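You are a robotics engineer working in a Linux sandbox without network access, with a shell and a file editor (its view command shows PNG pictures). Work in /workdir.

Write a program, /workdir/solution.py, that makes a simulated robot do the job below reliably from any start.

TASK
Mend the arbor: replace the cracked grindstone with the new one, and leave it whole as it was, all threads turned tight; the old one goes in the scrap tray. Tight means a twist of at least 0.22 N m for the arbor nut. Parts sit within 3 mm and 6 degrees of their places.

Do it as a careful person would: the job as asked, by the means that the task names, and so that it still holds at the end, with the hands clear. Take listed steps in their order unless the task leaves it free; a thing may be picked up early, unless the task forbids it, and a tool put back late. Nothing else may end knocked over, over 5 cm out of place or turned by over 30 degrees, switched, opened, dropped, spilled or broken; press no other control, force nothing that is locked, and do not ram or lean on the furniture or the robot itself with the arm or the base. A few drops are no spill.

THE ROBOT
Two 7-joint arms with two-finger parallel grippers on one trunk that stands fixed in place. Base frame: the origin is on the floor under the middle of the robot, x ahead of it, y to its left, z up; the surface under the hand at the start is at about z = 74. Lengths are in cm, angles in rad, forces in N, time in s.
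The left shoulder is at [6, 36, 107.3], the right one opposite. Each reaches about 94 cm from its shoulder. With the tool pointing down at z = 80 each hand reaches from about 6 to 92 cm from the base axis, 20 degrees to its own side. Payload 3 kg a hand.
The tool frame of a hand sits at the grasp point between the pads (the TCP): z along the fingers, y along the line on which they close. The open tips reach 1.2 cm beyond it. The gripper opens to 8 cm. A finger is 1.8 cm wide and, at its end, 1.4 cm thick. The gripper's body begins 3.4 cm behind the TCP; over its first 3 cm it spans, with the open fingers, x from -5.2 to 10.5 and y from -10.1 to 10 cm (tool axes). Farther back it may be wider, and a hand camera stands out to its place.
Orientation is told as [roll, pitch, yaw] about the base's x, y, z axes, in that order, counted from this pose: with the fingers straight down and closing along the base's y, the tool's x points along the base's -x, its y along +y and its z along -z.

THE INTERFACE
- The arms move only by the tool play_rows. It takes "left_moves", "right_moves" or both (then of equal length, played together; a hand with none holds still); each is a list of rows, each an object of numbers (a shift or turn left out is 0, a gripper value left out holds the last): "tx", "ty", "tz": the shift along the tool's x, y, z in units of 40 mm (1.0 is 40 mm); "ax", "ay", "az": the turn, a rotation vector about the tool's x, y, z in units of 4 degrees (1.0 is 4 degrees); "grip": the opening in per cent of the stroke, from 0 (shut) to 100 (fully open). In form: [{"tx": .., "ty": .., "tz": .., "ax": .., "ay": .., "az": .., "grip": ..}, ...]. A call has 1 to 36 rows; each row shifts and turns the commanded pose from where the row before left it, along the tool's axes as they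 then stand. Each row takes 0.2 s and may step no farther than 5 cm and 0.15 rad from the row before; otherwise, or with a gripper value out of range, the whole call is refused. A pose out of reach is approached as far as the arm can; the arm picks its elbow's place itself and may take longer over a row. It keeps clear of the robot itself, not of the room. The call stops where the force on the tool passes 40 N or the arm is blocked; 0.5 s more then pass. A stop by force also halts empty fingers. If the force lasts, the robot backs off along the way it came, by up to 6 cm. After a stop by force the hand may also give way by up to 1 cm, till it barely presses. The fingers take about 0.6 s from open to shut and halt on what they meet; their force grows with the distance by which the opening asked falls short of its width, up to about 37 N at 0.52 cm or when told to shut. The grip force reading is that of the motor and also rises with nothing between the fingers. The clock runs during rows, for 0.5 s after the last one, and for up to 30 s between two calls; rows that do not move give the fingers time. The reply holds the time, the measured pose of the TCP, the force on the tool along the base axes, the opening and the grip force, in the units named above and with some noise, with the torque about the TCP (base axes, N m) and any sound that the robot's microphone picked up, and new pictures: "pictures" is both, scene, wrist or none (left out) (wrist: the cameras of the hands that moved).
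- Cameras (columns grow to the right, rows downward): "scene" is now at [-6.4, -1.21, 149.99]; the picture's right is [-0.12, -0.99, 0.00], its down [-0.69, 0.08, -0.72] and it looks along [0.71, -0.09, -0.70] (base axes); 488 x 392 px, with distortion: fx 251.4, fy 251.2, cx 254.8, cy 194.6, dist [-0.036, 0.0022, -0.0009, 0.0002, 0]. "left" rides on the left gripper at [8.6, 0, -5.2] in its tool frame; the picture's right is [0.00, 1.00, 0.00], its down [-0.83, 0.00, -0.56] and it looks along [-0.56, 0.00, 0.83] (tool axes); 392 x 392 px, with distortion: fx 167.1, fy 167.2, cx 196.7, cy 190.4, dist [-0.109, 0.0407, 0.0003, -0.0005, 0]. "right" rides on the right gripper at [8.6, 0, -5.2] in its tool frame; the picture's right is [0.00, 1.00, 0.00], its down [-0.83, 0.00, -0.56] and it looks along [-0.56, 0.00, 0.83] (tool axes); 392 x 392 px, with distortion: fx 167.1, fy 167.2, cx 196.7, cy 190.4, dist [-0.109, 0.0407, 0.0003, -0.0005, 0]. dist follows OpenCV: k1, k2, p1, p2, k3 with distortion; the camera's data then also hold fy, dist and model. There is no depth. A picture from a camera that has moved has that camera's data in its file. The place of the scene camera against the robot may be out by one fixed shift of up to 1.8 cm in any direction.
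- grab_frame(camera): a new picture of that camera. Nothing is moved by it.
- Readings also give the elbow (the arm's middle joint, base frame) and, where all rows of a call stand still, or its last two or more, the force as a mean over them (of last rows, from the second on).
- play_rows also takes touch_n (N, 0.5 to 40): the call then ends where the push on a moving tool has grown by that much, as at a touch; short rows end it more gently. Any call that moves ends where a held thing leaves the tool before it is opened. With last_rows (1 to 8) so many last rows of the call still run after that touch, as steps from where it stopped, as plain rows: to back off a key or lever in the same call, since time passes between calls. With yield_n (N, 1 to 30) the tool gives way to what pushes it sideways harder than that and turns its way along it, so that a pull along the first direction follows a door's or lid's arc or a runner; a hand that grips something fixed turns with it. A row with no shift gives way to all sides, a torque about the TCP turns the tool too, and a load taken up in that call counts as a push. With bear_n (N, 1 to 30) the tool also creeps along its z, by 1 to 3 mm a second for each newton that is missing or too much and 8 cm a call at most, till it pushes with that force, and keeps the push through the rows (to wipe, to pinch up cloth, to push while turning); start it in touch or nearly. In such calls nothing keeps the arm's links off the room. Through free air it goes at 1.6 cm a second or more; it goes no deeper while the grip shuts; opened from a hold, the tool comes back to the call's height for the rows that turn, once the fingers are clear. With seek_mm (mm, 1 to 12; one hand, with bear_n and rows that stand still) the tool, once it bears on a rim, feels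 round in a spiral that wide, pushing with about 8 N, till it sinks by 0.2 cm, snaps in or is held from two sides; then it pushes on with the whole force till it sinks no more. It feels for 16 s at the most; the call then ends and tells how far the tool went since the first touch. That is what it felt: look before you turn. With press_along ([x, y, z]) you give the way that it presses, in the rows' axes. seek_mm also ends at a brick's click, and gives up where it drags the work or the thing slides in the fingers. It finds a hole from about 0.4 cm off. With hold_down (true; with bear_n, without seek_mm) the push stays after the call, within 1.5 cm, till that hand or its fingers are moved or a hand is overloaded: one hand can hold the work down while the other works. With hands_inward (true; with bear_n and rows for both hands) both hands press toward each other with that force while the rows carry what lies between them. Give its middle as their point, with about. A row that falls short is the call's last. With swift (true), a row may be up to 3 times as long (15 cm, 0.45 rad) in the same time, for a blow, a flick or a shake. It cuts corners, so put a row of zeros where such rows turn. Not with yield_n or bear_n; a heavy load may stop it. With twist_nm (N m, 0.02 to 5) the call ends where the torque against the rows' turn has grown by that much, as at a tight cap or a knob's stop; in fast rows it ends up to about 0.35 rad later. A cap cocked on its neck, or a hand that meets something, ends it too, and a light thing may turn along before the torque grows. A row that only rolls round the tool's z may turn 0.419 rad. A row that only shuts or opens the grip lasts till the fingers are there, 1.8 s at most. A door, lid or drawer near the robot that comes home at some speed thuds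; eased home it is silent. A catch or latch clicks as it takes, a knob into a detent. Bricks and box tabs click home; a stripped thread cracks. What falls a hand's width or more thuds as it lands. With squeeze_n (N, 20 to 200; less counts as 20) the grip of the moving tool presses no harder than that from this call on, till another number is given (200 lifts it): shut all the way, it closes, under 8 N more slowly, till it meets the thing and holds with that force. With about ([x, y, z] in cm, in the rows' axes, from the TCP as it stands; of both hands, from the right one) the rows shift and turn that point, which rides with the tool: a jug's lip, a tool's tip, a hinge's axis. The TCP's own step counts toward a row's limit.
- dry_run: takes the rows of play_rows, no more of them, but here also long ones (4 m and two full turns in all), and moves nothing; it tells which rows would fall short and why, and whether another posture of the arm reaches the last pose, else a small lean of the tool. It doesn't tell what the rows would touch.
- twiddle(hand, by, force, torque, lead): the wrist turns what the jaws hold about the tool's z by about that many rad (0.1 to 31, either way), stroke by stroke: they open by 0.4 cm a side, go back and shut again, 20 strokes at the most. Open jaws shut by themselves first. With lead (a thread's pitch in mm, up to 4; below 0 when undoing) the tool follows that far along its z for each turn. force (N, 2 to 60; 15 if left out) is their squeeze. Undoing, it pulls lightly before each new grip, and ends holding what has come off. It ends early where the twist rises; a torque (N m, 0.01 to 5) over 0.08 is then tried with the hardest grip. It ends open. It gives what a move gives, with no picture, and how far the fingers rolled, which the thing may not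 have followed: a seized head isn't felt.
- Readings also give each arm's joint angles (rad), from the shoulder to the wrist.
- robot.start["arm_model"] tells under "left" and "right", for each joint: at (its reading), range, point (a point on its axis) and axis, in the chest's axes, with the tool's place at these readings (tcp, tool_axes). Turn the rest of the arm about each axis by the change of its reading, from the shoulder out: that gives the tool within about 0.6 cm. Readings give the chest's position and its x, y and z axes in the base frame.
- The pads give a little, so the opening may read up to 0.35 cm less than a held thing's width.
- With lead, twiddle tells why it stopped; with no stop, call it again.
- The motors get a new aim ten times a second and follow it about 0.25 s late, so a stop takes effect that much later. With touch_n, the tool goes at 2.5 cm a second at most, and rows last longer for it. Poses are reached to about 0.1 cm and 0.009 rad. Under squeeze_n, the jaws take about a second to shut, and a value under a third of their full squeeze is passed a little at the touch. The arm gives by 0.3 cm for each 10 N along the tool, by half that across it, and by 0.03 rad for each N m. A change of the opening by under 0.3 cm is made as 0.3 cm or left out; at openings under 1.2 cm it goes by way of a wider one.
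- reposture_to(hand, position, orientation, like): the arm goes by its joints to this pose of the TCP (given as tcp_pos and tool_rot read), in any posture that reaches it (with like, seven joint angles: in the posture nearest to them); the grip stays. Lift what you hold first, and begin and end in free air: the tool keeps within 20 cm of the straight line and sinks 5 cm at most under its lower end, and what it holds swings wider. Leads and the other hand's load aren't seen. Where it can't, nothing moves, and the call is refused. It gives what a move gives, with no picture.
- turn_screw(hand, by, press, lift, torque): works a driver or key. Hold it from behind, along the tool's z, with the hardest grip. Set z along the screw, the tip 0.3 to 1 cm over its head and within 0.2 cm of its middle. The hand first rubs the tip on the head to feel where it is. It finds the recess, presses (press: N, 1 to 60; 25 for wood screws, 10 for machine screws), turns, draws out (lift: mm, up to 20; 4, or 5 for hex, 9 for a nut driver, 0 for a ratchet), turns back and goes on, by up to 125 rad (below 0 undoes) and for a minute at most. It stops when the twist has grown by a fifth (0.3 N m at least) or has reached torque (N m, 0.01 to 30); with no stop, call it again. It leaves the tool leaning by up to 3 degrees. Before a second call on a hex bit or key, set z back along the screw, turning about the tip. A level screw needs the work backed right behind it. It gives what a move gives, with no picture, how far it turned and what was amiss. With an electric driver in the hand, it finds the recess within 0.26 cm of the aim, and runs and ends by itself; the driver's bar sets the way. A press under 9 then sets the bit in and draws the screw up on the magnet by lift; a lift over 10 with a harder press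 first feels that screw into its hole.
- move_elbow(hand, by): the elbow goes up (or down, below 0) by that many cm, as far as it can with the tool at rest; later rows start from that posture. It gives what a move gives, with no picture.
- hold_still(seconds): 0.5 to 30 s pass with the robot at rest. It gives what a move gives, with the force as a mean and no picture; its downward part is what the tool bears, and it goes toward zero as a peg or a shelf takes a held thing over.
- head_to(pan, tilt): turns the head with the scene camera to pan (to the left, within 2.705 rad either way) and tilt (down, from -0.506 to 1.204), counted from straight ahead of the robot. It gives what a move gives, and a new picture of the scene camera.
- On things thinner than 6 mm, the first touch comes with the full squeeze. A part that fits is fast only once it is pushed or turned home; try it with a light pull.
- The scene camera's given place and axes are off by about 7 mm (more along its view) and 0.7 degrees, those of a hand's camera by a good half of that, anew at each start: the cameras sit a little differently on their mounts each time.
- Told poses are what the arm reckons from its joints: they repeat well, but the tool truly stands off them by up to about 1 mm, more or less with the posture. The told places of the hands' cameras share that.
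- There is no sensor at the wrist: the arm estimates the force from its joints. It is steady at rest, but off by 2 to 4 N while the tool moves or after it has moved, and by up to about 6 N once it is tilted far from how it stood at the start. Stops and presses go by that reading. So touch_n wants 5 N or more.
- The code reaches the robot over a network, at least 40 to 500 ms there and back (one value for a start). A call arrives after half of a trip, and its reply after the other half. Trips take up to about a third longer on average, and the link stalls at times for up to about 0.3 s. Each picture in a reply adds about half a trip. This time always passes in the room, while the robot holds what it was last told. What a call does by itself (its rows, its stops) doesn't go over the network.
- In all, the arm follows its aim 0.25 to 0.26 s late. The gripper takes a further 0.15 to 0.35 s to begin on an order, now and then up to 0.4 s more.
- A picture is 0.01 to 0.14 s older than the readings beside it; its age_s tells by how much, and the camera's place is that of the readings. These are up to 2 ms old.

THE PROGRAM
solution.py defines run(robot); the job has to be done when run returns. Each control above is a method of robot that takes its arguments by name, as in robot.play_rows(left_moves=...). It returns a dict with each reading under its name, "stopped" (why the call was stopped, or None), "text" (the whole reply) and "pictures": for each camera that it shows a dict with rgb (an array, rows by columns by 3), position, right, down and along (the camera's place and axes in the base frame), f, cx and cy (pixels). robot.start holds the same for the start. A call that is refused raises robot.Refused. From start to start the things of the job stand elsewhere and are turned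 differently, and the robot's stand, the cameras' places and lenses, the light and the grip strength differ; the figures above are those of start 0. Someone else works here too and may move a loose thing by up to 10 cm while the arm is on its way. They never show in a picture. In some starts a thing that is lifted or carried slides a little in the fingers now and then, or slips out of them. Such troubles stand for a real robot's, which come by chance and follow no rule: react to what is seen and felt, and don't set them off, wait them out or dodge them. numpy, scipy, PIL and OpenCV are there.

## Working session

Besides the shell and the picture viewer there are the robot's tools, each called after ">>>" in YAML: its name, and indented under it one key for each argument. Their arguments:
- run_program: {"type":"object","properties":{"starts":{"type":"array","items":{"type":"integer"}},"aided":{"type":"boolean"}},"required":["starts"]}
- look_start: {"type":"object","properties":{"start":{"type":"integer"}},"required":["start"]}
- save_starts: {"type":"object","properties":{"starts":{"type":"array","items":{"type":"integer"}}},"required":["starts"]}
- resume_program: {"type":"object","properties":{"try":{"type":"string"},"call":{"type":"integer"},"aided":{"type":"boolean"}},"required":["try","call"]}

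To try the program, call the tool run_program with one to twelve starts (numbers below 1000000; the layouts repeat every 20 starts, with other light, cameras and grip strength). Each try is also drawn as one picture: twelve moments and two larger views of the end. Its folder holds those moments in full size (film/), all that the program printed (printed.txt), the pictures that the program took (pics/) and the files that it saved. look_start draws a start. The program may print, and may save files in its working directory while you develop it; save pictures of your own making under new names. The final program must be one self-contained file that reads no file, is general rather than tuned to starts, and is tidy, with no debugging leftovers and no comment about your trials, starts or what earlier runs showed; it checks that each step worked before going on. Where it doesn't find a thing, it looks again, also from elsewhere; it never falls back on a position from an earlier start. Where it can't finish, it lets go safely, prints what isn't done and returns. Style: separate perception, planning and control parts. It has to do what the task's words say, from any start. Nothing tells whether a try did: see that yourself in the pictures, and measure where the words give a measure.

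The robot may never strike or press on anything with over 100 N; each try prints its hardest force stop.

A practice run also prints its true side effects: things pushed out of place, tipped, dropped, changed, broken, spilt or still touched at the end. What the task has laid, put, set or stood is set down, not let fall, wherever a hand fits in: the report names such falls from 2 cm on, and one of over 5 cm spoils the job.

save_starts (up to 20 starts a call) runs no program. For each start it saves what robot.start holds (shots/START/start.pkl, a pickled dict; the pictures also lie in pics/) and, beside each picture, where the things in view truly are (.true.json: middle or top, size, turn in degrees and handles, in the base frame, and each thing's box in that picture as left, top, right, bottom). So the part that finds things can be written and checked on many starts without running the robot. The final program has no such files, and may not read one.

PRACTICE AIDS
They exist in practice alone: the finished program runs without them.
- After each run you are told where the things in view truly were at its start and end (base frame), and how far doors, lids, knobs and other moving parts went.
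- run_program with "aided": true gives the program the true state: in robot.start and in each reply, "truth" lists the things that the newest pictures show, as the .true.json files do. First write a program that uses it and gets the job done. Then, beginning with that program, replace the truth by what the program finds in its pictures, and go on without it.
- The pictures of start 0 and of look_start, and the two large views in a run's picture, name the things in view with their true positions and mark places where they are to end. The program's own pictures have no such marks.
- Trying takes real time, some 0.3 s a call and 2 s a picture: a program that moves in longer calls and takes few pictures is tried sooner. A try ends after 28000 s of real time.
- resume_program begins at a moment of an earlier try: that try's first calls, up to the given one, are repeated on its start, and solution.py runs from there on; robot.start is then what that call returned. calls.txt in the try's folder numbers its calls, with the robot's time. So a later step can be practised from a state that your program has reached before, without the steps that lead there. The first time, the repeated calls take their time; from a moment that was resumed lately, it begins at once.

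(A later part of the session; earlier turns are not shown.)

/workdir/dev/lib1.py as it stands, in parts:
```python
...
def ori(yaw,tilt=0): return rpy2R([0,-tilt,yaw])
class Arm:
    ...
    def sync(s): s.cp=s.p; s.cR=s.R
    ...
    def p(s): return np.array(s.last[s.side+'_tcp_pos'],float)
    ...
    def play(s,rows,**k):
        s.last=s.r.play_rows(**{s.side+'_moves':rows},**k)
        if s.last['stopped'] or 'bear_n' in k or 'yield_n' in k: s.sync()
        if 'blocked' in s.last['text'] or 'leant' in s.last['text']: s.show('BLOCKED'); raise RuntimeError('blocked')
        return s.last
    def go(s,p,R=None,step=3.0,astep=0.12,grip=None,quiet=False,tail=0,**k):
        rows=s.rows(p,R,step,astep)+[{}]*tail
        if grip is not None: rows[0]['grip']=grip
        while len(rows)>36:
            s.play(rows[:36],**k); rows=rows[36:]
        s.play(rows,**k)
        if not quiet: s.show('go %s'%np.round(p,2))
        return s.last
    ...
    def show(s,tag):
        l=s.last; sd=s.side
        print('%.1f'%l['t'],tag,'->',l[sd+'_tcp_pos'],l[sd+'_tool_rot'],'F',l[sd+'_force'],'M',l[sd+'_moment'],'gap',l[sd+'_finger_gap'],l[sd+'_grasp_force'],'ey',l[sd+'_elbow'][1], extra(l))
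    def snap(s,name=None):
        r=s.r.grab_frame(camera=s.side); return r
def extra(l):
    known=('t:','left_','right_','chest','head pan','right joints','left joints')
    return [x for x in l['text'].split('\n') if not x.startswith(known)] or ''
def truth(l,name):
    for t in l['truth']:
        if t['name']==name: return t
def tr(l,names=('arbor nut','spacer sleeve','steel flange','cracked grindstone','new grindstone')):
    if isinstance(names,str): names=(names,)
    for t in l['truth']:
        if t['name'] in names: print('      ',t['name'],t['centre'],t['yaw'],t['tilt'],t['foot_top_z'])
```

View /workdir/view/m.png

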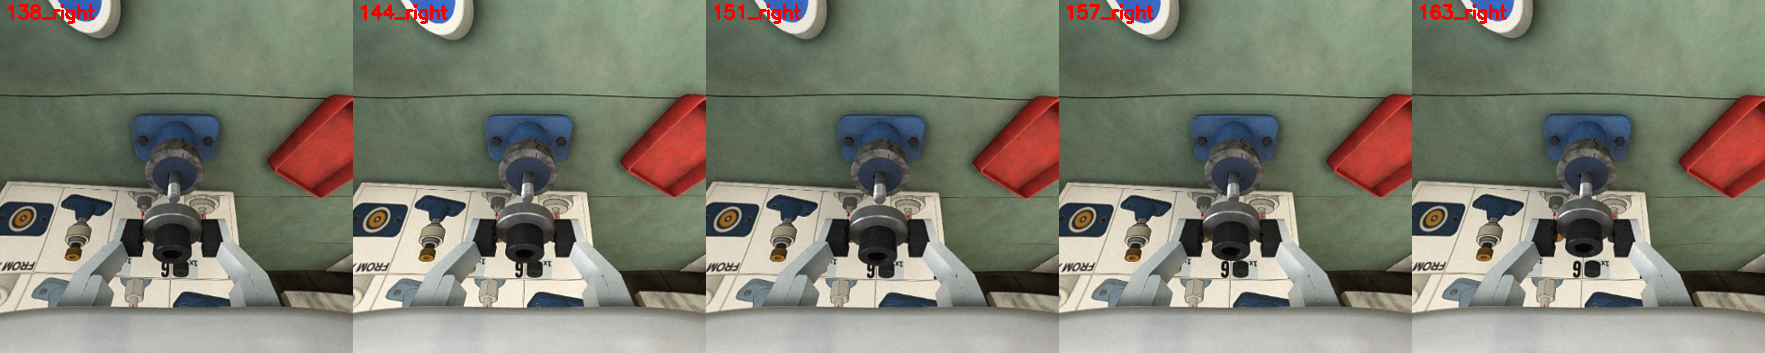

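```bash
cd /workdir; cat > dev/e5.py <<'EOF'
H={'arbor nut':1.5,'spacer sleeve':1.4,'steel flange':0.9,'cracked grindstone':2.5,'new grindstone':2.5}
DIA={'arbor nut':3.4,'spacer sleeve':2.2,'steel flange':3.8,'cracked grindstone':5.6,'new grindstone':5.6}
def gz(name): return 1.4 if H[name]<2 else 2.7
def op(name): return min(100,(DIA[name]+1.8)/8*100)
def where(A,name):
    ts=[t for t in A.snap()['truth'] if t['name']==name and abs(t['centre'][2]-80.5)>0.15]
    return ts[0] if ts else None
def pick(A,name,p,zb):
    D=ori(0)
    A.go([A.cp[0],A.cp[1],91],D,quiet=True); A.go([p[0],p[1],91],D,grip=op(name),quiet=True)
    A.go([p[0],p[1],zb+gz(name)+3],D,quiet=True)
    t=where(A,name); print('pick',name,t and (t['centre'],t['tilt']))
    A.go([p[0],p[1],zb+gz(name)],D,step=1,quiet=True); A.play([{'grip':0}],squeeze_n=60)
    A.go([p[0],p[1],91],D,step=0.7,quiet=True)
    if A.last['stopped']: A.show('LOST'); return False
    return True
def put(A,name,p,z=74):
    A.go([p[0],p[1],91],quiet=True); A.go([p[0],p[1],z+gz(name)+1],quiet=True)
    A.go([p[0],p[1],z+gz(name)-0.6],step=0.15,touch_n=6,quiet=True); A.play([{'grip':op(name)}])
    A.go([p[0],p[1],z+7],quiet=True); t=where(A,name); print('put',name,t and (t['centre'],t['tilt']))
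def run(robot):
    A=Arm(robot,'right'); L=Arm(robot,'left')
    L.go([45,35,112],quiet=True)
    c=np.array([71.5,-11.1,0]); D=ori(0)
    A.go(c+[0,0,92],ori(-1.0),grip=60,quiet=True)
    z=86.9
    for k in range(19):
        A.go(c+[0,0,z],ori(-1.0),astep=0.14,quiet=True)
        A.play([{'grip':0}],squeeze_n=60)
        z+=0.15*2.2/6.283
        A.go(c+[0,0,z],ori(1.2),astep=0.14,quiet=k>1)
        if k>=15:
            f0=A.last['right_force'][2]
            for dz in (0.15,0.3,0.45):
                A.go(c+[0,0,z+dz],step=0.1,tail=3,quiet=True); print(k,dz,round(A.p[2]-z,2),round(A.last['right_force'][2]-f0,1),extra(A.last))
            tr(A.snap(),'arbor nut')
            if A.last['right_force'][2]-f0>-4: break
            A.go(c+[0,0,z],quiet=True)
        A.play([{'grip':56}])
    A.go(c+[0,0,91],step=0.5); A.go(c+[0,0,91],D,quiet=True)
    park={'arbor nut':[58,-32],'spacer sleeve':[66,-36],'steel flange':[70,-27],'cracked grindstone':[60,0]}
    put(A,'arbor nut',park['arbor nut'])
    for name,zb in (('spacer sleeve',84.3),('steel flange',83.4),('cracked grindstone',80.9)):
        while not pick(A,name,c,zb): A.play([{'grip':op(name)}])
        put(A,name,park[name])
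    name='new grindstone'
    t=where(A,name) or dict(centre=[57,-19.3])
    while not pick(A,name,t['centre'],74): A.play([{'grip':op(name)}]); t=where(A,name)
    A.go(c+[0,0,91]); tr(A.snap(),name)
EOF
cat dev/lib1.py dev/e5.py > solution.py
```

```text
(no output)
```

>>> run_program:
  starts: [0]
  aided: true

```text
start 0: the program ran to its end; ended at 272 s after 135 calls; force stops 0; side effects: arbor stone is still touched; picture: runs/008_start0/film.png
truly, at the start (base frame, cm): new grindstone middle [57.0, -19.3, 75.2], turned 134.0 degrees; steel flange middle [71.5, -11.0, 83.8], turned -90.0 degrees; spacer sleeve middle [71.5, -11.0, 85.0], turned -90.0 degrees; arbor nut middle [71.5, -11.0, 86.4], turned -90.0 degrees; cracked grindstone middle [71.5, -11.0, 82.1], turned -90.0 degrees; arbor tray top [73.0, 12.2, 74.4], turned -118.0 degrees; polish bar middle [64.0, 28.5, 74.8], turned 3.0 degrees; scrap tray middle [73.0, 12.2, 75.5], turned -118.0 degrees; dressing stick middle [79.5, 28.5, 74.8], turned -4.0 degrees; brown mailer right inner wall middle [64.8, 40.6, 74.1], turned to 0.0 degrees (shut 90.0, open 0.0); brown mailer right wall top middle [64.8, 44.5, 74.1], turned to 0.0 degrees (shut 90.0, open 0.0)
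truly, at the end (base frame, cm): steel flange middle [71.5, -11.0, 80.5], turned -90.0 degrees; new grindstone middle [71.5, -10.9, 89.6], turned 134.0 degrees; steel flange middle [70.0, -26.9, 74.4], turned -90.0 degrees; spacer sleeve middle [66.2, -36.0, 74.7], turned -90.0 degrees; arbor nut middle [58.1, -31.8, 74.7], turned -174.0 degrees; cracked grindstone middle [60.0, 0.2, 75.2], turned -90.0 degrees; arbor tray top [73.0, 12.2, 74.4], turned -118.0 degrees; leaflet middle [90.3, -21.8, 87.3], turned -93.0 degrees; scrap tray middle [73.0, 12.2, 75.5], turned -118.0 degrees; brown mailer right front ear middle [55.3, 49.9, 74.1], turned to -0.0 degrees (shut 90.0, open 0.0); polish bar middle [64.0, 28.5, 74.8], turned 3.0 degrees; brown mailer right inner wall middle [64.8, 40.6, 74.1], turned to 0.0 degrees (shut 90.0, open 0.0); dressing stick middle [79.5, 28.5, 74.8], turned -4.0 degrees; brown mailer right wall top middle [64.8, 44.5, 74.1], turned to 0.0 degrees (shut 90.0, open 0.0); brown mailer right outer wall middle [64.8, 48.5, 74.1], turned to -0.0 degrees (shut 90.0, open 0.0)
truly, parts that move: brown mailer right inner wall turns from 90 (shut) to 0 (open) degrees: 0 at the start, 0 to 0 on the way, 0 at the end; brown mailer right wall top turns from 90 (shut) to 0 (open) degrees: 0 at the start, 0 to 0 on the way, 0 at the end; brown mailer right front ear turns from 90 (shut) to 0 (open) degrees: -0 at the start, -0 to -0 on the way, -0 at the end; brown mailer right outer wall turns from 90 (shut) to 0 (open) degrees: -0 at the start, -0 to -0 on the way, -0 at the end
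11.8 go [ 71.5  -11.1   86.95] -> [71.45, -11.14, 86.96] [0.002, 0.0, 1.198] F [-2.4, -2.4, -1.3] M [-0.11, -0.25, 0.12] gap 3.33 37.3 ey -33.48 
22.1 go [ 71.5  -11.1   87.01] -> [71.44, -11.16, 86.98] [0.002, 0.002, 1.197] F [-3.7, -3.1, 2.4] M [0.14, -0.07, -0.09] gap 3.3 36.3 ey -33.4 
15 0.15 -0.74 -2.4 
15 0.3 -0.6 -4.0 
15 0.45 -0.45 -4.8 
       arbor nut [71.5, -10.9, 87.6] 125.0 0 [86.9, 88.4]
16 0.15 -0.79 -1.7 
16 0.3 -0.62 -4.0 
16 0.45 -0.45 -3.4 
       arbor nut [71.5, -10.9, 87.6] -105.0 1 [86.9, 88.4]
191.2 go [ 71.5 -11.1  91. ] -> [71.46, -11.06, 90.2] [-0.002, 0.0, 1.197] F [-2.1, -2.2, -4.0] M [0.26, -0.32, 0.04] gap 3.39 36.9 ey -32.6 
put arbor nut ([58.1, -31.8, 74.7], 0)
pick spacer sleeve ([71.5, -11.0, 85.0], 0)
put spacer sleeve ([66.2, -36.0, 74.7], 0)
pick steel flange ([71.5, -11.0, 83.9], 0)
put steel flange ([70.0, -26.9, 74.4], 0)
pick cracked grindstone ([71.5, -11.0, 82.2], 0)
put cracked grindstone ([60.0, 0.2, 75.2], 0)
pick new grindstone ([57.0, -19.3, 75.2], 0)
272.1 go [ 71.5 -11.1  91. ] -> [71.58, -11.03, 91.04] [-0.002, 0.0, 0.005] F [-1.2, 0.4, -3.2] M [-0.11, -0.27, 0.07] gap 5.54 36.6 ey -29.19 
       new grindstone [71.5, -10.9, 89.6] 134.0 0 [88.3, 90.8]
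```

```bash
cd /workdir; cat > dev/e6.py <<'EOF'
def run(robot):
    A=Arm(robot,'right')
    c=np.array([71.5,-11.1,0]); D=ori(0); name='new grindstone'
    A.go(c+[0,0,92],D,quiet=True)
    z=92
    for k in range(6):
        z+=0.05; A.go(c+[0,0,z],ori(0.9*(-1)**k),astep=0.14,quiet=True); print(round(z,2),A.p)
    for k in range(4):
        A.play([{'tz':0.002}]*10); print('tz .08',A.p)
    A.sync()
    A.go(c+[0,0,90.2],D,quiet=True); t=truth(A.snap(),name); print(A.p,t['centre'])
    for d in ((0.1,0),(0.2,0),(-0.2,0),(0,0.2),(0,-0.2),(0.3,0),(-0.3,0)):
        e=c+[d[0],d[1],0]
        A.go(e+[0,0,90.2],D,quiet=True); p0=A.p
        A.go(e+[0,0,87.8],step=0.15,touch_n=10,quiet=True); t=truth(A.snap(),name)
        print(d,p0,A.p,A.last['right_force'],bool(A.last['stopped']),t['centre'],t['tilt'])
    for d in ((0.35,0),(0,-0.35)):
        e=c+[d[0],d[1],0]
        A.go(A.p*[1,1,0]+[0,0,90.2],D,quiet=True); A.go(e+[0,0,90.2],D,quiet=True); A.go(e+[0,0,89.7],D,quiet=True)
        A.play([{}]*3,bear_n=8,seek_mm=5); A.show('seek'); tr(A.snap(),name)
EOF
cat dev/lib1.py dev/e6.py > solution.py
```

```text
(no output)
```

>>> resume_program:
  try: "008_start0"
  call: 134
  aided: true

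```text
start 0: the program ran to its end; ended at 362 s after 44 calls; force stops 0; side effects: arbor stone is still touched; picture: runs/009_start0/film.png
truly, at the start (base frame, cm): new grindstone middle [57.0, -19.3, 75.2], turned 134.0 degrees; steel flange middle [71.5, -11.0, 83.8], turned -90.0 degrees; spacer sleeve middle [71.5, -11.0, 85.0], turned -90.0 degrees; arbor nut middle [71.5, -11.0, 86.4], turned -90.0 degrees; cracked grindstone middle [71.5, -11.0, 82.1], turned -90.0 degrees; arbor tray top [73.0, 12.2, 74.4], turned -118.0 degrees; polish bar middle [64.0, 28.5, 74.8], turned 3.0 degrees; scrap tray middle [73.0, 12.2, 75.5], turned -118.0 degrees; dressing stick middle [79.5, 28.5, 74.8], turned -4.0 degrees; brown mailer right inner wall middle [64.8, 40.6, 74.1], turned to 0.0 degrees (shut 90.0, open 0.0); brown mailer right wall top middle [64.8, 44.5, 74.1], turned to 0.0 degrees (shut 90.0, open 0.0)
truly, at the end (base frame, cm): new grindstone middle [71.6, -11.0, 82.2], turned 129.0 degrees; steel flange middle [70.0, -26.9, 74.4], turned -90.0 degrees; spacer sleeve middle [66.2, -36.0, 74.7], turned -90.0 degrees; arbor nut middle [58.1, -31.8, 74.7], turned -174.0 degrees; cracked grindstone middle [60.0, 0.2, 75.2], turned -90.0 degrees; arbor tray top [73.0, 12.2, 74.4], turned -118.0 degrees; leaflet middle [90.3, -21.8, 87.3], turned -93.0 degrees; scrap tray middle [73.0, 12.2, 75.5], turned -118.0 degrees; polish bar middle [64.0, 28.5, 74.8], turned 3.0 degrees; dressing stick middle [79.5, 28.5, 74.8], turned -4.0 degrees; brown mailer right front ear middle [55.3, 49.9, 74.1], turned to -0.0 degrees (shut 90.0, open 0.0); brown mailer right inner wall middle [64.8, 40.6, 74.1], turned to 0.0 degrees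 (shut 90.0, open 0.0); brown mailer right wall top middle [64.8, 44.5, 74.1], turned to 0.0 degrees (shut 90.0, open 0.0); brown mailer right outer wall middle [64.8, 48.5, 74.1], turned to -0.0 degrees (shut 90.0, open 0.0)
truly, parts that move: brown mailer right inner wall turns from 90 (shut) to 0 (open) degrees: 0 at the start, 0 to 0 on the way, 0 at the end; brown mailer right wall top turns from 90 (shut) to 0 (open) degrees: 0 at the start, 0 to 0 on the way, 0 at the end; brown mailer right front ear turns from 90 (shut) to 0 (open) degrees: -0 at the start, -0 to -0 on the way, -0 at the end; brown mailer right outer wall turns from 90 (shut) to 0 (open) degrees: -0 at the start, -0 to -0 on the way, -0 at the end
92.05 [ 71.48 -11.03  92.09]
92.1 [ 71.48 -10.99  92.1 ]
92.15 [ 71.46 -11.09  92.15]
92.2 [ 71.46 -10.99  92.08]
92.25 [ 71.46 -11.07  92.08]
92.3 [ 71.48 -11.09  92.12]
tz .08 [ 71.46 -11.09  91.98]
tz .08 [ 71.45 -11.05  91.85]
tz .08 [ 71.47 -11.07  91.79]
tz .08 [ 71.49 -11.05  91.7 ]
[ 71.48 -11.09  90.16] [71.3, -11.0, 88.6]
(0.1, 0) [ 71.56 -11.11  90.18] [ 71.58 -11.12  87.8 ] [-1.4, -0.2, 0.3] False [71.5, -11.0, 86.2] 0
(0.2, 0) [ 71.68 -11.14  90.13] [ 71.68 -11.14  87.81] [0.4, -0.1, -0.1] False [71.6, -11.0, 86.3] 0
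(-0.2, 0) [ 71.23 -11.06  90.15] [ 71.27 -11.07  89.34] [-2.0, -1.7, 0.1] True [71.2, -11.0, 87.8] 1
(0, 0.2) [ 71.5  -10.9   90.15] [ 71.55 -11.03  89.09] [-1.1, -3.1, -2.4] True [71.5, -10.9, 87.5] 1
(0, -0.2) [ 71.43 -11.18  90.22] [ 71.49 -11.14  87.94] [-0.1, 1.4, -0.1] False [71.4, -11.0, 86.4] 2
(0.3, 0) [ 71.76 -11.01  90.32] [ 71.69 -11.03  87.98] [-3.0, -2.0, 0.0] False [71.5, -10.9, 86.4] 2
(-0.3, 0) [ 71.11 -11.01  90.23] [ 71.21 -10.96  89.38] [-1.8, -0.5, 1.2] True [71.1, -10.9, 87.8] 0
350.6 seek -> [71.58, -11.05, 83.73] [0.002, -0.007, -0.006] F [0.1, -1.5, -0.2] M [0.12, -0.16, 0.17] gap 5.54 36.2 ey -28.6 ['the right tool went since the first touch: [-0.08, 0.07, -0.05]', 'stopped in row 3 (right hand): it sank and bears again, or is held from two sides; the commanded pose is now the measured one']
       new grindstone [71.5, -10.9, 82.2] 128.0 0 [80.9, 83.4]
361.4 seek -> [71.67, -11.15, 83.69] [0.0, -0.005, 0.005] F [-2.0, -1.5, -1.7] M [0.2, -0.24, 0.15] gap 5.5 36.1 ey -28.5 ['the right tool went since the first touch: [0.12, 0.3, -5.66]', 'stopped in row 3 (right hand): it sank and bears again, or is held from two sides; the commanded pose is now the measured one']
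       new grindstone [71.6, -11.0, 82.2] 129.0 0 [80.9, 83.4]
```

```bash
cd /workdir; sed -n '/^H=/,/^def run/p' dev/e5.py | head -n -1 > dev/lib2.py; cat > dev/e7.py <<'EOF'
def run(robot):
    A=Arm(robot,'right')
    c=np.array([71.5,-11.1,0]); D=ori(0)
    A.play([{'grip':90}]); A.go(c+[0,0,91],D,quiet=True)
    park={'arbor nut':[58.1,-31.9],'spacer sleeve':[66.2,-36.1],'steel flange':[70,-27.0]}
    for name,zb in (('steel flange',83.4),('spacer sleeve',84.3),('arbor nut',86.4)):
        p=park[name]
        while not pick(A,name,p,74): A.play([{'grip':op(name)}]); p=where(A,name)['centre']
        A.go(c+[0,0,91],quiet=True); A.sync(); A.go(c+[0,0,88.4],D,quiet=True); A.snap()
        A.go(c+[0,0,zb+0.8],step=0.15,touch_n=8); tr(A.snap(),name)
        if name!='arbor nut': A.play([{'grip':op(name)}])
    A.play([{}]*4,bear_n=5); A.show('bear'); tr(A.snap(),name)
    A.play([{'az':-1.5}]*10,bear_n=5); A.show('back'); tr(A.snap(),name)
    A.play([{'az':1.5}]*20,bear_n=5,twist_nm=0.5); A.show('fwd'); tr(A.snap(),name)
    z=A.p[2]
    A.go(A.cp+[0,0,0.4],step=0.1,tail=3); tr(A.snap(),name)
    A.go(A.cp-[0,0,0.4],step=0.1,tail=3)
EOF
cat dev/lib1.py dev/lib2.py dev/e7.py > solution.py
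```

```text
(no output)
```

>>> resume_program:
  try: "009_start0"
  call: 177
  aided: true

```text
start 0: the program ran to its end; ended at 447 s after 58 calls; force stops 0; side effects: arbor nut is still touched; picture: runs/010_start0/film.png
truly, at the start (base frame, cm): new grindstone middle [57.0, -19.3, 75.2], turned 134.0 degrees; steel flange middle [71.5, -11.0, 83.8], turned -90.0 degrees; spacer sleeve middle [71.5, -11.0, 85.0], turned -90.0 degrees; arbor nut middle [71.5, -11.0, 86.4], turned -90.0 degrees; cracked grindstone middle [71.5, -11.0, 82.1], turned -90.0 degrees; arbor tray top [73.0, 12.2, 74.4], turned -118.0 degrees; polish bar middle [64.0, 28.5, 74.8], turned 3.0 degrees; scrap tray middle [73.0, 12.2, 75.5], turned -118.0 degrees; dressing stick middle [79.5, 28.5, 74.8], turned -4.0 degrees; brown mailer right inner wall middle [64.8, 40.6, 74.1], turned to 0.0 degrees (shut 90.0, open 0.0); brown mailer right wall top middle [64.8, 44.5, 74.1], turned to 0.0 degrees (shut 90.0, open 0.0)
truly, at the end (base frame, cm): steel flange middle [71.5, -11.0, 80.5], turned -90.0 degrees; new grindstone middle [71.6, -11.0, 82.2], turned 128.0 degrees; steel flange middle [71.4, -11.0, 83.9], turned -90.0 degrees; spacer sleeve middle [71.6, -11.0, 85.0], turned -90.0 degrees; arbor nut middle [71.5, -11.0, 87.2], turned 69.0 degrees; cracked grindstone middle [60.0, 0.2, 75.2], turned -90.0 degrees; arbor tray top [73.0, 12.2, 74.4], turned -118.0 degrees; leaflet middle [90.3, -21.8, 87.3], turned -93.0 degrees; scrap tray middle [73.0, 12.2, 75.5], turned -118.0 degrees; brown mailer right front ear middle [55.3, 49.9, 74.1], turned to -0.0 degrees (shut 90.0, open 0.0); polish bar middle [64.0, 28.5, 74.8], turned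 3.0 degrees; dressing stick middle [79.5, 28.5, 74.8], turned -4.0 degrees; brown mailer right inner wall middle [64.8, 40.6, 74.1], turned to 0.0 degrees (shut 90.0, open 0.0); brown mailer right wall top middle [64.8, 44.5, 74.1], turned to 0.0 degrees (shut 90.0, open 0.0); brown mailer right outer wall middle [64.8, 48.5, 74.1], turned to -0.0 degrees (shut 90.0, open 0.0)
truly, parts that move: brown mailer right inner wall turns from 90 (shut) to 0 (open) degrees: 0 at the start, 0 to 0 on the way, 0 at the end; brown mailer right wall top turns from 90 (shut) to 0 (open) degrees: 0 at the start, 0 to 0 on the way, 0 at the end; brown mailer right front ear turns from 90 (shut) to 0 (open) degrees: -0 at the start, -0 to -0 on the way, -0 at the end; brown mailer right outer wall turns from 90 (shut) to 0 (open) degrees: -0 at the start, -0 to -0 on the way, -0 at the end
pick steel flange ([70.0, -26.9, 74.4], 0)
366.1 LOST -> [69.97, -26.99, 78.81] [-0.004, -0.002, 0.005] F [-1.2, -1.0, -1.4] M [0.11, -0.19, -0.04] gap 2.66 0.1 ey -34.2 ['stopped in row 5 (right hand): the held thing left the tool; the commanded pose is now the measured one']
pick steel flange ([70.0, -26.8, 74.4], 0)
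388.3 go [ 71.5 -11.1  84.2] -> [71.49, -11.12, 84.96] [0.003, -0.002, 0.0] F [-0.9, -0.5, 1.8] M [0.04, -0.16, 0.12] gap 3.65 35.8 ey -28.29 ["stopped in row 28 (right hand): the force on the tool changed by as much as was asked; the commanded pose now lies on the row's line, as far along as the tool got"]
       steel flange [71.5, -11.0, 80.5] -90.0 0 [80.0, 80.9]
       steel flange [71.4, -11.0, 83.9] -90.0 0 [83.4, 84.3]
pick spacer sleeve ([66.2, -36.0, 74.7], 0)
412.2 go [ 71.5 -11.1  85.1] -> [71.56, -11.12, 85.81] [-0.006, -0.002, 0.0] F [-2.2, -2.4, 1.0] M [0.22, -0.29, 0.24] gap 2.08 36.9 ey -28.1 ["stopped in row 22 (right hand): the force on the tool changed by as much as was asked; the commanded pose now lies on the row's line, as far along as the tool got"]
       spacer sleeve [71.6, -11.0, 85.0] -90.0 0 [84.3, 85.7]
pick arbor nut ([58.1, -31.8, 74.7], 0)
433.5 go [ 71.5 -11.1  87.2] -> [71.47, -11.11, 87.69] [0.004, 0.002, 0.0] F [-2.6, -0.5, 0.9] M [0.17, -0.35, 0.24] gap 3.33 36.9 ey -28.21 ["stopped in row 9 (right hand): the force on the tool changed by as much as was asked; the commanded pose now lies on the row's line, as far along as the tool got"]
       arbor nut [71.5, -11.0, 87.2] -174.0 0 [86.5, 88.0]
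435.0 bear -> [71.47, -11.11, 87.69] [0.004, 0.002, 0.0] F [-3.3, -1.0, 3.7] M [0.18, -0.34, 0.23] gap 3.33 36.6 ey -28.2 
       arbor nut [71.5, -11.0, 87.2] -174.0 0 [86.5, 88.0]
437.6 back -> [71.48, -11.08, 87.47] [0.002, -0.002, 1.045] F [-1.4, -0.4, 2.0] M [0.22, -0.28, 0.08] gap 3.36 36.7 ey -30.62 
       arbor nut [71.5, -11.0, 87.2] -171.0 0 [86.5, 88.0]
442.3 fwd -> [71.49, -11.14, 87.43] [-0.002, -0.002, -1.04] F [-4.5, -2.5, 6.9] M [0.06, -0.23, 0.2] gap 3.33 37.1 ey -25.62 
       arbor nut [71.5, -11.0, 87.2] 69.0 0 [86.4, 87.9]
444.5 go [ 71.49 -11.14  87.83] -> [71.49, -11.14, 87.44] [-0.002, -0.002, -1.042] F [-1.6, -2.8, -1.9] M [0.05, -0.31, 0.21] gap 3.33 36.6 ey -25.59 
       arbor nut [71.5, -11.0, 87.2] 69.0 0 [86.4, 87.9]
446.8 go [ 71.49 -11.14  87.43] -> [71.49, -11.14, 87.44] [-0.002, -0.002, -1.042] F [-3.7, -3.6, 3.4] M [0.03, -0.23, 0.22] gap 3.33 36.7 ey -25.58
```

```bash
cd /workdir; cat > dev/e8.py <<'EOF'
def run(robot):
    A=Arm(robot,'right'); name='arbor nut'
    c=np.array([71.5,-11.1,0]); D=ori(0)
    def s(tag): 
        l=A.last; t=truth(A.snap(),name); print(tag,A.p,l['right_tool_rot'][2],'Fz',l['right_force'][2],'Mz',l['right_moment'][2],'|',t['centre'],t['yaw'],t['tilt'],(l['stopped'] or '')[:70],[x for x in extra(l) if 'stopped' not in x] or '')
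    A.play([{'az':-1.5}]*26,twist_nm=0.25); s('ccw'); A.sync()
    for k in range(5):
        A.go(A.cp+[0,0,0.12],step=0.1,tail=3,quiet=True); s('pull')
    A.sync(); A.go(c+[0,0,A.p[2]+0.3],ori(1.1),quiet=True)
    A.go(c+[0,0,86.8],step=0.15,touch_n=6,quiet=True); s('down')
    A.play([{'az':1.5}]*21,bear_n=5,twist_nm=0.3); s('cw')
    for k in range(22):
        z=A.p[2]-0.05
        A.play([{'grip':56}]); A.sync(); A.go(c+[0,0,z],ori(1.1),astep=0.14,quiet=True); A.play([{'grip':0}])
        A.play([{'az':1.5}]*21,twist_nm=0.3); 
        if A.last['stopped'] or k%4==0: s('cw%d'%k)
        if A.last['stopped']: break
    for k in range(12):
        A.play([{'az':0.5}]+[{}]*2); s('more')
EOF
cat dev/lib1.py dev/lib2.py dev/e8.py > solution.py; tail -2 runs/010_start0/calls.txt
```

```text
234 444.6 s grab_frame
235 446.8 s play_rows
```

>>> resume_program:
  try: "010_start0"
  call: 235
  aided: true

```text
start 0: the program ran to its end; ended at 501 s after 47 calls; force stops 0; side effects: none; picture: runs/011_start0/film.png
truly, at the start (base frame, cm): new grindstone middle [57.0, -19.3, 75.2], turned 134.0 degrees; steel flange middle [71.5, -11.0, 83.8], turned -90.0 degrees; spacer sleeve middle [71.5, -11.0, 85.0], turned -90.0 degrees; arbor nut middle [71.5, -11.0, 86.4], turned -90.0 degrees; cracked grindstone middle [71.5, -11.0, 82.1], turned -90.0 degrees; arbor tray top [73.0, 12.2, 74.4], turned -118.0 degrees; polish bar middle [64.0, 28.5, 74.8], turned 3.0 degrees; scrap tray middle [73.0, 12.2, 75.5], turned -118.0 degrees; dressing stick middle [79.5, 28.5, 74.8], turned -4.0 degrees; brown mailer right inner wall middle [64.8, 40.6, 74.1], turned to 0.0 degrees (shut 90.0, open 0.0); brown mailer right wall top middle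 [64.8, 44.5, 74.1], turned to 0.0 degrees (shut 90.0, open 0.0)
truly, at the end (base frame, cm): steel flange middle [71.5, -11.0, 80.5], turned -90.0 degrees; new grindstone middle [71.6, -11.0, 82.2], turned 128.0 degrees; steel flange middle [70.1, -26.9, 74.4], turned -90.0 degrees; spacer sleeve middle [66.2, -36.0, 74.7], turned -90.0 degrees; arbor nut middle [58.1, -31.8, 74.7], turned -174.0 degrees; cracked grindstone middle [60.0, 0.2, 75.2], turned -90.0 degrees; arbor tray top [73.0, 12.2, 74.4], turned -118.0 degrees; leaflet middle [90.3, -21.8, 87.3], turned -93.0 degrees; scrap tray middle [73.0, 12.2, 75.5], turned -118.0 degrees; brown mailer right front ear middle [55.3, 49.9, 74.1], turned to -0.0 degrees (shut 90.0, open 0.0); polish bar middle [64.0, 28.5, 74.8], turned 3.0 degrees; dressing stick middle [79.5, 28.5, 74.8], turned -4.0 degrees; brown mailer right inner wall middle [64.8, 40.6, 74.1], turned to 0.0 degrees (shut 90.0, open 0.0); brown mailer right wall top middle [64.8, 44.5, 74.1], turned to 0.0 degrees (shut 90.0, open 0.0); brown mailer right outer wall middle [64.8, 48.5, 74.1], turned to -0.0 degrees (shut 90.0, open 0.0)
truly, parts that move: brown mailer right inner wall turns from 90 (shut) to 0 (open) degrees: 0 at the start, 0 to 0 on the way, 0 at the end; brown mailer right wall top turns from 90 (shut) to 0 (open) degrees: 0 at the start, 0 to 0 on the way, 0 at the end; brown mailer right front ear turns from 90 (shut) to 0 (open) degrees: -0 at the start, -0 to -0 on the way, -0 at the end; brown mailer right outer wall turns from 90 (shut) to 0 (open) degrees: -0 at the start, -0 to -0 on the way, -0 at the end
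ccw [ 71.59 -11.09  92.49] 1.672 Fz -1.8 Mz 0.16 | [58.1, -31.8, 74.7] -174.0 0  
pull [ 71.57 -11.11  92.6 ] 1.669 Fz -2.0 Mz 0.13 | [58.1, -31.8, 74.7] -174.0 0  
pull [ 71.57 -11.12  92.68] 1.669 Fz -2.6 Mz -0.02 | [58.1, -31.8, 74.7] -174.0 0  
pull [ 71.58 -11.09  92.89] 1.669 Fz -3.9 Mz 0.05 | [58.1, -31.8, 74.7] -174.0 0  
pull [ 71.57 -11.13  92.98] 1.669 Fz -4.5 Mz 0.02 | [58.1, -31.8, 74.7] -174.0 0  
pull [ 71.57 -11.09  93.08] 1.669 Fz -2.9 Mz -0.07 | [58.1, -31.8, 74.7] -174.0 0  
down [ 71.49 -11.11  87.71] 1.103 Fz -0.9 Mz 0.22 | [58.1, -31.8, 74.7] -174.0 0 stopped in row 6 (right hand): the force on the tool changed by as muc 
cw [ 71.51 -11.12  87.71] -1.098 Fz 4.5 Mz 0.07 | [58.1, -31.8, 74.7] -174.0 0  
cw0 [ 71.48 -11.1   87.4 ] 0.75 Fz -2.2 Mz 0.0 | [58.1, -31.8, 74.7] -174.0 0 stopped in row 5 (right hand): the torque grew by the amount asked; th 
more [ 71.48 -11.1   87.4 ] 0.731 Fz -1.5 Mz 0.33 | [58.1, -31.8, 74.7] -174.0 0  
more [ 71.49 -11.09  87.39] 0.697 Fz -1.8 Mz 0.37 | [58.1, -31.8, 74.7] -174.0 0  
more [ 71.49 -11.08  87.39] 0.656 Fz -0.3 Mz 0.35 | [58.1, -31.8, 74.7] -174.0 0  
more [ 71.49 -11.09  87.39] 0.621 Fz -1.6 Mz 0.47 | [58.1, -31.8, 74.7] -174.0 0  
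more [ 71.49 -11.1   87.39] 0.588 Fz -1.1 Mz 0.27 | [58.1, -31.8, 74.7] -174.0 0  
more [ 71.49 -11.1   87.39] 0.553 Fz -1.5 Mz 0.39 | [58.1, -31.8, 74.7] -174.0 0  
more [ 71.5  -11.09  87.39] 0.518 Fz -2.5 Mz 0.34 | [58.1, -31.8, 74.7] -174.0 0  
more [ 71.51 -11.09  87.39] 0.485 Fz -1.2 Mz 0.43 | [58.1, -31.8, 74.7] -174.0 0  
more [ 71.51 -11.09  87.39] 0.449 Fz -0.7 Mz 0.38 | [58.1, -31.8, 74.7] -174.0 0  
more [ 71.5  -11.1   87.39] 0.416 Fz -0.8 Mz 0.28 | [58.1, -31.8, 74.7] -174.0 0  
more [ 71.5  -11.1   87.39] 0.377 Fz -2.0 Mz 0.25 | [58.1, -31.8, 74.7] -174.0 0  
more [ 71.5  -11.1   87.39] 0.34 Fz -1.2 Mz 0.33 | [58.1, -31.8, 74.7] -174.0 0
```

```bash
cd /workdir; cat > dev/e8.py <<'EOF'
def run(robot):
    A=Arm(robot,'right'); name='arbor nut'; L=Arm(robot,'left')
    L.go([45,35,112],quiet=True)
    c=np.array([71.5,-11.1,0]); D=ori(0)
    def s(tag): 
        l=A.last; t=truth(A.snap(),name); print(tag,A.p,l['right_tool_rot'][2],'Fz',l['right_force'][2],'Mz',l['right_moment'][2],'|',t['centre'][2],t['yaw'],t['tilt'],(l['stopped'] or '')[11:50],[x for x in extra(l) if 'stopped' not in x] or '')
    A.go(c+[0,0,92],ori(-1.0),grip=60,quiet=True)
    z=86.9
    for k in range(19):
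        A.sync(); A.go(c+[0,0,z],ori(-1.0),astep=0.14,quiet=True)
        A.play([{'grip':0}],squeeze_n=60)
        if k==0:
            for j in range(6): A.play([{'az':-0.25}]+[{}]*2); s('undo')
            A.play([{'az':-1.5}]*20)
        else: A.play([{'az':-1.5}]*21,twist_nm=0.4)
        z+=0.15*2.2/6.283
        if k>=13 or A.last['stopped']:
            s('ccw%d'%k); z0=A.p[2]
            for j in range(3):
                A.go(A.cp+[0,0,0.17],step=0.1,tail=2,quiet=True)
                if k>=15: s('pull')
            if A.p[2]-z0>0.3: s('off'); break
            A.go(A.cp-[0,0,0.51],step=0.2,quiet=True)
        A.play([{'grip':56}])
    A.sync(); A.go(c+[0,0,A.p[2]+0.5],ori(1.1),quiet=True); s('up')
    A.go(c+[0,0,86.8],step=0.15,touch_n=6,quiet=True); s('down')
    A.play([{'az':1.5}]*21,bear_n=5,twist_nm=0.3); s('cw')
    for k in range(22):
        z=A.p[2]-0.05
        A.play([{'grip':56}]); A.sync(); A.go(c+[0,0,z],ori(1.1),astep=0.14,quiet=True); A.play([{'grip':0}])
        A.play([{'az':1.5}]*21,twist_nm=0.3); 
        if A.last['stopped'] or k%5==0: s('cw%d'%k)
        if A.last['stopped']: break
    for k in range(14):
        A.play([{'az':0.5}]+[{}]*2); s('more')
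EOF
cat dev/lib1.py dev/lib2.py dev/e8.py > solution.py
```

```text
(no output)
```

>>> run_program:
  starts: [20]
  aided: true

```text
start 20: the program ran to its end; ended at 386 s after 188 calls; force stops 1, the hardest at 45 N; side effects: arbor flange1 is still touched; arbor nut is still touched; picture: runs/012_start20/film.png
truly, at the start (base frame, cm): new grindstone middle [57.0, -19.2, 75.2], turned 134.0 degrees; steel flange middle [71.5, -11.0, 83.8], turned -90.0 degrees; spacer sleeve middle [71.5, -11.0, 85.0], turned -90.0 degrees; arbor nut middle [71.5, -11.0, 86.4], turned -90.0 degrees; cracked grindstone middle [71.5, -11.0, 82.1], turned -90.0 degrees; arbor tray top [73.0, 12.2, 74.4], turned -118.0 degrees; polish bar middle [64.0, 28.5, 74.8], turned 3.0 degrees; scrap tray middle [73.0, 12.2, 75.5], turned -118.0 degrees
truly, at the end (base frame, cm): new grindstone middle [57.0, -19.2, 75.2], turned 134.0 degrees; steel flange middle [71.5, -11.0, 83.8], turned -58.0 degrees; spacer sleeve middle [71.5, -11.0, 85.0], turned -59.0 degrees; arbor nut middle [71.5, -11.0, 86.8], turned 37.0 degrees; cracked grindstone middle [71.6, -11.0, 82.1], turned -102.0 degrees; arbor tray top [73.0, 12.2, 74.4], turned -118.0 degrees; leaflet middle [90.3, -21.8, 87.3], turned -93.0 degrees; scrap tray middle [73.0, 12.2, 75.5], turned -118.0 degrees; brown mailer right front ear middle [55.3, 49.9, 74.1], turned to -0.0 degrees (shut 90.0, open 0.0); polish bar middle [64.0, 28.5, 74.8], turned 3.0 degrees; dressing stick middle [79.5, 28.5, 74.8], turned -4.0 degrees; brown mailer right inner wall middle [64.7, 40.6, 74.1], turned to 0.0 degrees (shut 90.0, open 0.0); brown mailer right wall top middle [64.7, 44.5, 74.1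], turned to 0.0 degrees (shut 90.0, open 0.0); brown mailer right outer wall middle [64.7, 48.5, 74.1], turned to -0.0 degrees (shut 90.0, open 0.0)
truly, parts that move: brown mailer right front ear turns from 90 (shut) to 0 (open) degrees: -0 at the start, -0 to -0 on the way, -0 at the end; brown mailer right inner wall turns from 90 (shut) to 0 (open) degrees: 0 at the start, 0 to 0 on the way, 0 at the end; brown mailer right wall top turns from 90 (shut) to 0 (open) degrees: 0 at the start, 0 to 0 on the way, 0 at the end; brown mailer right outer wall turns from 90 (shut) to 0 (open) degrees: -0 at the start, -0 to -0 on the way, -0 at the end
8.0 0  ['stops so far: 1, the hardest at 45 N']
ccw18 [ 71.55 -10.95  87.88] 1.203 Fz 1.8 Mz -0.05 | 86.8 3.0 0  ['stops so far: 1, the hardest at 45 N']
pull [ 71.55 -10.95  87.88] 1.204 Fz -1.6 Mz 0.0 | 86.8 3.0 0  ['stops so far: 1, the hardest at 45 N']
pull [ 71.54 -10.97  87.89] 1.204 Fz -5.0 Mz -0.01 | 86.8 3.0 0  ['stops so far: 1, the hardest at 45 N']
pull [ 71.52 -11.03  87.92] 1.204 Fz -5.5 Mz 0.02 | 86.8 3.0 0  ['stops so far: 1, the hardest at 45 N']
up [ 71.45 -12.    88.14] 1.091 Fz 1.0 Mz 0.03 | 86.8 3.0 0  ['stops so far: 1, the hardest at 45 N']
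down [ 71.41 -12.01  86.46] 1.094 Fz 0.6 Mz 0.25 | 86.8 3.0 0  ['stops so far: 1, the hardest at 45 N']
cw [ 71.45 -12.02  85.56] -1.109 Fz 5.4 Mz 0.06 | 86.7 -107.0 0  ['stops so far: 1, the hardest at 45 N']
cw0 [ 71.47 -10.93  85.34] -1.101 Fz 2.1 Mz -0.08 | 86.7 -65.0 0  ['stops so far: 1, the hardest at 45 N']
cw4 [ 71.23 -11.7   85.51] 1.088 Fz -0.8 Mz -0.05 | 86.8 63.0 0 row 2 (right hand): the torque grew by  ['stops so far: 1, the hardest at 45 N']
more [ 71.22 -11.69  85.51] 1.061 Fz 2.9 Mz 0.21 | 86.8 61.0 0  ['stops so far: 1, the hardest at 45 N']
more [ 71.21 -11.68  85.51] 1.032 Fz 2.0 Mz 0.22 | 86.8 60.0 0  ['stops so far: 1, the hardest at 45 N']
more [ 71.2  -11.68  85.51] 0.997 Fz 1.5 Mz 0.38 | 86.8 58.0 0  ['stops so far: 1, the hardest at 45 N']
more [ 71.19 -11.65  85.53] 0.958 Fz 2.4 Mz 0.43 | 86.8 56.0 0  ['stops so far: 1, the hardest at 45 N']
more [ 71.17 -11.64  85.53] 0.927 Fz 2.3 Mz 0.37 | 86.8 54.0 0  ['stops so far: 1, the hardest at 45 N']
more [ 71.15 -11.63  85.53] 0.892 Fz 3.2 Mz 0.26 | 86.8 52.0 0  ['stops so far: 1, the hardest at 45 N']
more [ 71.12 -11.64  85.53] 0.859 Fz 3.9 Mz 0.31 | 86.8 50.0 0  ['stops so far: 1, the hardest at 45 N']
more [ 71.1  -11.62  85.53] 0.824 Fz 3.3 Mz 0.4 | 86.8 48.0 0  ['stops so far: 1, the hardest at 45 N']
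more [ 71.08 -11.61  85.53] 0.789 Fz 2.9 Mz 0.41 | 86.8 46.0 0  ['stops so far: 1, the hardest at 45 N']
more [ 71.05 -11.57  85.54] 0.752 Fz 0.8 Mz 0.41 | 86.8 44.0 0  ['stops so far: 1, the hardest at 45 N']
more [ 71.03 -11.56  85.54] 0.719 Fz 2.7 Mz 0.4 | 86.8 42.0 0  ['stops so far: 1, the hardest at 45 N']
more [ 71.01 -11.54  85.54] 0.687 Fz 3.7 Mz 0.36 | 86.8 41.0 0  ['stops so far: 1, the hardest at 45 N']
more [ 70.99 -11.54  85.53] 0.649 Fz 4.6 Mz 0.4 | 86.8 38.0 0  ['stops so far: 1, the hardest at 45 N']
more [ 70.98 -11.52  85.53] 0.616 Fz 2.8 Mz 0.35 | 86.8 37.0 0  ['stops so far: 1, the hardest at 45 N']
```

```bash
cd /workdir; head -14 runs/012_start20/printed.txt | cut -c1-200
```

```text
undo [ 71.6  -11.09  86.96] -0.988 Fz 2.5 Mz -0.01 | 86.4 -89.0 0  
undo [ 71.61 -11.09  86.97] -0.97 Fz 1.3 Mz -0.02 | 86.4 -89.0 0  
undo [ 71.61 -11.09  86.97] -0.951 Fz 0.7 Mz 0.03 | 86.4 -88.0 0  
undo [ 71.61 -11.09  86.97] -0.934 Fz 1.2 Mz 0.05 | 86.4 -87.0 0  
undo [ 71.61 -11.09  86.97] -0.916 Fz 2.7 Mz 0.0 | 86.4 -87.0 0  
undo [ 71.62 -11.09  86.97] -0.899 Fz 0.6 Mz 0.05 | 86.4 -86.0 0  
ccw13 [ 71.5  -11.06  87.79] 1.192 Fz 0.9 Mz 0.0 | 86.8 -58.0 0  ['stops so far: 1, the hardest at 45 N']
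ccw14 [ 71.48 -11.04  87.63] 1.204 Fz 3.0 Mz -0.05 | 86.7 -76.0 0  ['stops so far: 1, the hardest at 45 N']
ccw15 [ 71.56 -10.93  87.65] 1.206 Fz 2.3 Mz -0.03 | 86.7 -76.0 0  ['stops so far: 1, the hardest at 45 N']
pull [ 71.55 -10.94  87.65] 1.208 Fz -1.3 Mz -0.06 | 86.7 -76.0 0  ['stops so far: 1, the hardest at 45 N']
pull [ 71.54 -10.97  87.66] 1.208 Fz -4.5 Mz -0.06 | 86.7 -76.0 0  ['stops so far: 1, the hardest at 45 N']
pull [ 71.52 -11.05  87.67] 1.206 Fz -6.1 Mz -0.06 | 86.7 -76.0 0  ['stops so far: 1, the hardest at 45 N']
ccw16 [ 71.55 -10.97  87.64] 1.197 Fz 2.7 Mz -0.01 | 86.8 -58.0 0  ['stops so far: 1, the hardest at 45 N']
pull [ 71.55 -10.98  87.64] 1.197 Fz 0.6 Mz -0.02 | 86.8 -58.0 0  ['stops so far: 1, the hardest at 45 N']
```

```bash
cd /workdir; cat > dev/e8.py <<'EOF'
def run(robot):
    A=Arm(robot,'right'); name='arbor nut'; L=Arm(robot,'left')
    L.go([45,35,112],quiet=True)
    c=np.array([71.5,-11.1,0]); D=ori(0)
    def s(tag): 
        l=A.last; print(tag,A.p,l['right_tool_rot'],l['right_force'],l['right_moment'][2],l['right_finger_gap'],(l['stopped'] or '')[11:50])
    A.go(c+[0,0,92],ori(-1.0),grip=60,quiet=True)
    z=86.9
    for k in range(5):
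        A.sync(); A.go(c+[0,0,z],ori(-1.0),astep=0.14,quiet=True); s('back')
        A.play([{'grip':0}],squeeze_n=60); s('grip')
        A.play([{'az':-1.5}]*21,twist_nm=0.4); s('turn')
        z+=0.15*2.2/6.283
        A.play([{'grip':56}]); s('open')
EOF
cat dev/lib1.py dev/lib2.py dev/e8.py > solution.py
```

```text
(no output)
```

>>> run_program:
  starts: [20]
  aided: true

```text
start 20: the program ran to its end; ended at 67 s after 22 calls; force stops 0; side effects: none; picture: runs/013_start20/film.png
truly, at the start (base frame, cm): new grindstone middle [57.0, -19.2, 75.2], turned 134.0 degrees; steel flange middle [71.5, -11.0, 83.8], turned -90.0 degrees; spacer sleeve middle [71.5, -11.0, 85.0], turned -90.0 degrees; arbor nut middle [71.5, -11.0, 86.4], turned -90.0 degrees; cracked grindstone middle [71.5, -11.0, 82.1], turned -90.0 degrees; arbor tray top [73.0, 12.2, 74.4], turned -118.0 degrees; polish bar middle [64.0, 28.5, 74.8], turned 3.0 degrees; scrap tray middle [73.0, 12.2, 75.5], turned -118.0 degrees
truly, at the end (base frame, cm): new grindstone middle [57.0, -19.2, 75.2], turned 134.0 degrees; steel flange middle [71.5, -11.0, 83.8], turned -90.0 degrees; spacer sleeve middle [71.5, -11.0, 85.0], turned -90.0 degrees; arbor nut middle [71.5, -11.0, 86.6], turned 14.0 degrees; cracked grindstone middle [71.5, -11.0, 82.1], turned -90.0 degrees; arbor tray top [73.0, 12.2, 74.4], turned -118.0 degrees; leaflet middle [90.3, -21.8, 87.3], turned -93.0 degrees; scrap tray middle [73.0, 12.2, 75.5], turned -118.0 degrees; brown mailer right front ear middle [55.3, 49.9, 74.1], turned to -0.0 degrees (shut 90.0, open 0.0); polish bar middle [64.0, 28.5, 74.8], turned 3.0 degrees; dressing stick middle [79.5, 28.5, 74.8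], turned -4.0 degrees; brown mailer right inner wall middle [64.7, 40.6, 74.1], turned to 0.0 degrees (shut 90.0, open 0.0); brown mailer right wall top middle [64.7, 44.5, 74.1], turned to 0.0 degrees (shut 90.0, open 0.0); brown mailer right outer wall middle [64.7, 48.5, 74.1], turned to -0.0 degrees (shut 90.0, open 0.0)
truly, parts that move: brown mailer right front ear turns from 90 (shut) to 0 (open) degrees: -0 at the start, -0 to -0 on the way, -0 at the end; brown mailer right inner wall turns from 90 (shut) to 0 (open) degrees: 0 at the start, 0 to 0 on the way, 0 at the end; brown mailer right wall top turns from 90 (shut) to 0 (open) degrees: 0 at the start, 0 to 0 on the way, 0 at the end; brown mailer right outer wall turns from 90 (shut) to 0 (open) degrees: -0 at the start, -0 to -0 on the way, -0 at the end
back [ 71.47 -11.02  86.96] [0.002, -0.002, -0.999] [0.2, 2.4, 0.0] 0.17 4.81 
grip [ 71.57 -11.06  86.97] [0.004, 0.0, -0.997] [4.2, -0.5, 1.9] 0.05 3.33 
turn [ 71.54 -10.93  87.06] [0.0, -0.002, 1.203] [1.4, 3.0, 1.4] 0.06 3.33 
open [ 71.53 -10.92  87.05] [0.0, -0.002, 1.203] [-2.1, 0.6, -0.3] 0.01 4.54 
back [ 71.49 -11.2   86.79] [0.0, -0.004, -1.004] [-0.5, -0.9, 0.9] -0.01 4.54 
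grip [ 71.65 -11.18  86.82] [0.0, -0.002, -1.004] [6.0, 5.2, 3.6] -0.04 3.33 
turn [ 71.62 -10.79  86.89] [0.0, -0.007, 1.199] [3.9, 10.5, 2.1] 0.06 3.33 
open [ 71.62 -10.78  86.89] [0.0, -0.007, 1.199] [-2.0, 1.4, 1.6] 0.09 4.54 
back [ 71.36 -11.56  86.9 ] [-0.005, -0.002, -1.007] [-1.7, 0.7, 1.7] 0.0 4.54 
grip [ 71.73 -11.34  87.05] [-0.001, -0.005, -1.005] [9.8, 6.7, 2.8] 0.02 3.35 
turn [ 71.58 -10.86  87.13] [-0.002, -0.005, 1.199] [11.6, 17.9, -2.2] 0.03 3.35 
open [ 71.59 -10.85  87.13] [-0.002, -0.003, 1.199] [-2.0, 0.9, -2.2] 0.05 4.43 
back [ 71.35 -11.72  87.01] [-0.005, -0.009, -1.005] [2.3, 3.8, 1.9] 0.05 4.48 
grip [ 71.81 -11.43  87.16] [0.002, -0.005, -1.007] [19.7, 11.0, 0.5] -0.21 3.35 
turn [ 71.5  -11.02  87.27] [-0.004, -0.005, 1.199] [12.2, 18.5, 2.1] -0.06 3.35 
open [ 71.49 -11.03  87.26] [0.002, 0.007, 1.194] [-0.4, -0.3, 1.0] -0.02 4.45 
back [ 71.3  -11.68  86.81] [-0.002, 0.0, -1.002] [1.9, 4.0, 0.2] 0.04 4.48 
grip [ 71.76 -11.37  86.95] [0.003, -0.004, -1.002] [17.4, 11.7, 1.3] -0.14 3.35 
turn [ 71.53 -10.98  87.05] [-0.002, -0.009, 1.199] [11.6, 17.3, 0.2] 0.14 3.33 
open [ 71.53 -10.98  87.05] [-0.002, -0.009, 1.194] [-0.8, 0.2, 1.6] 0.04 4.43
```

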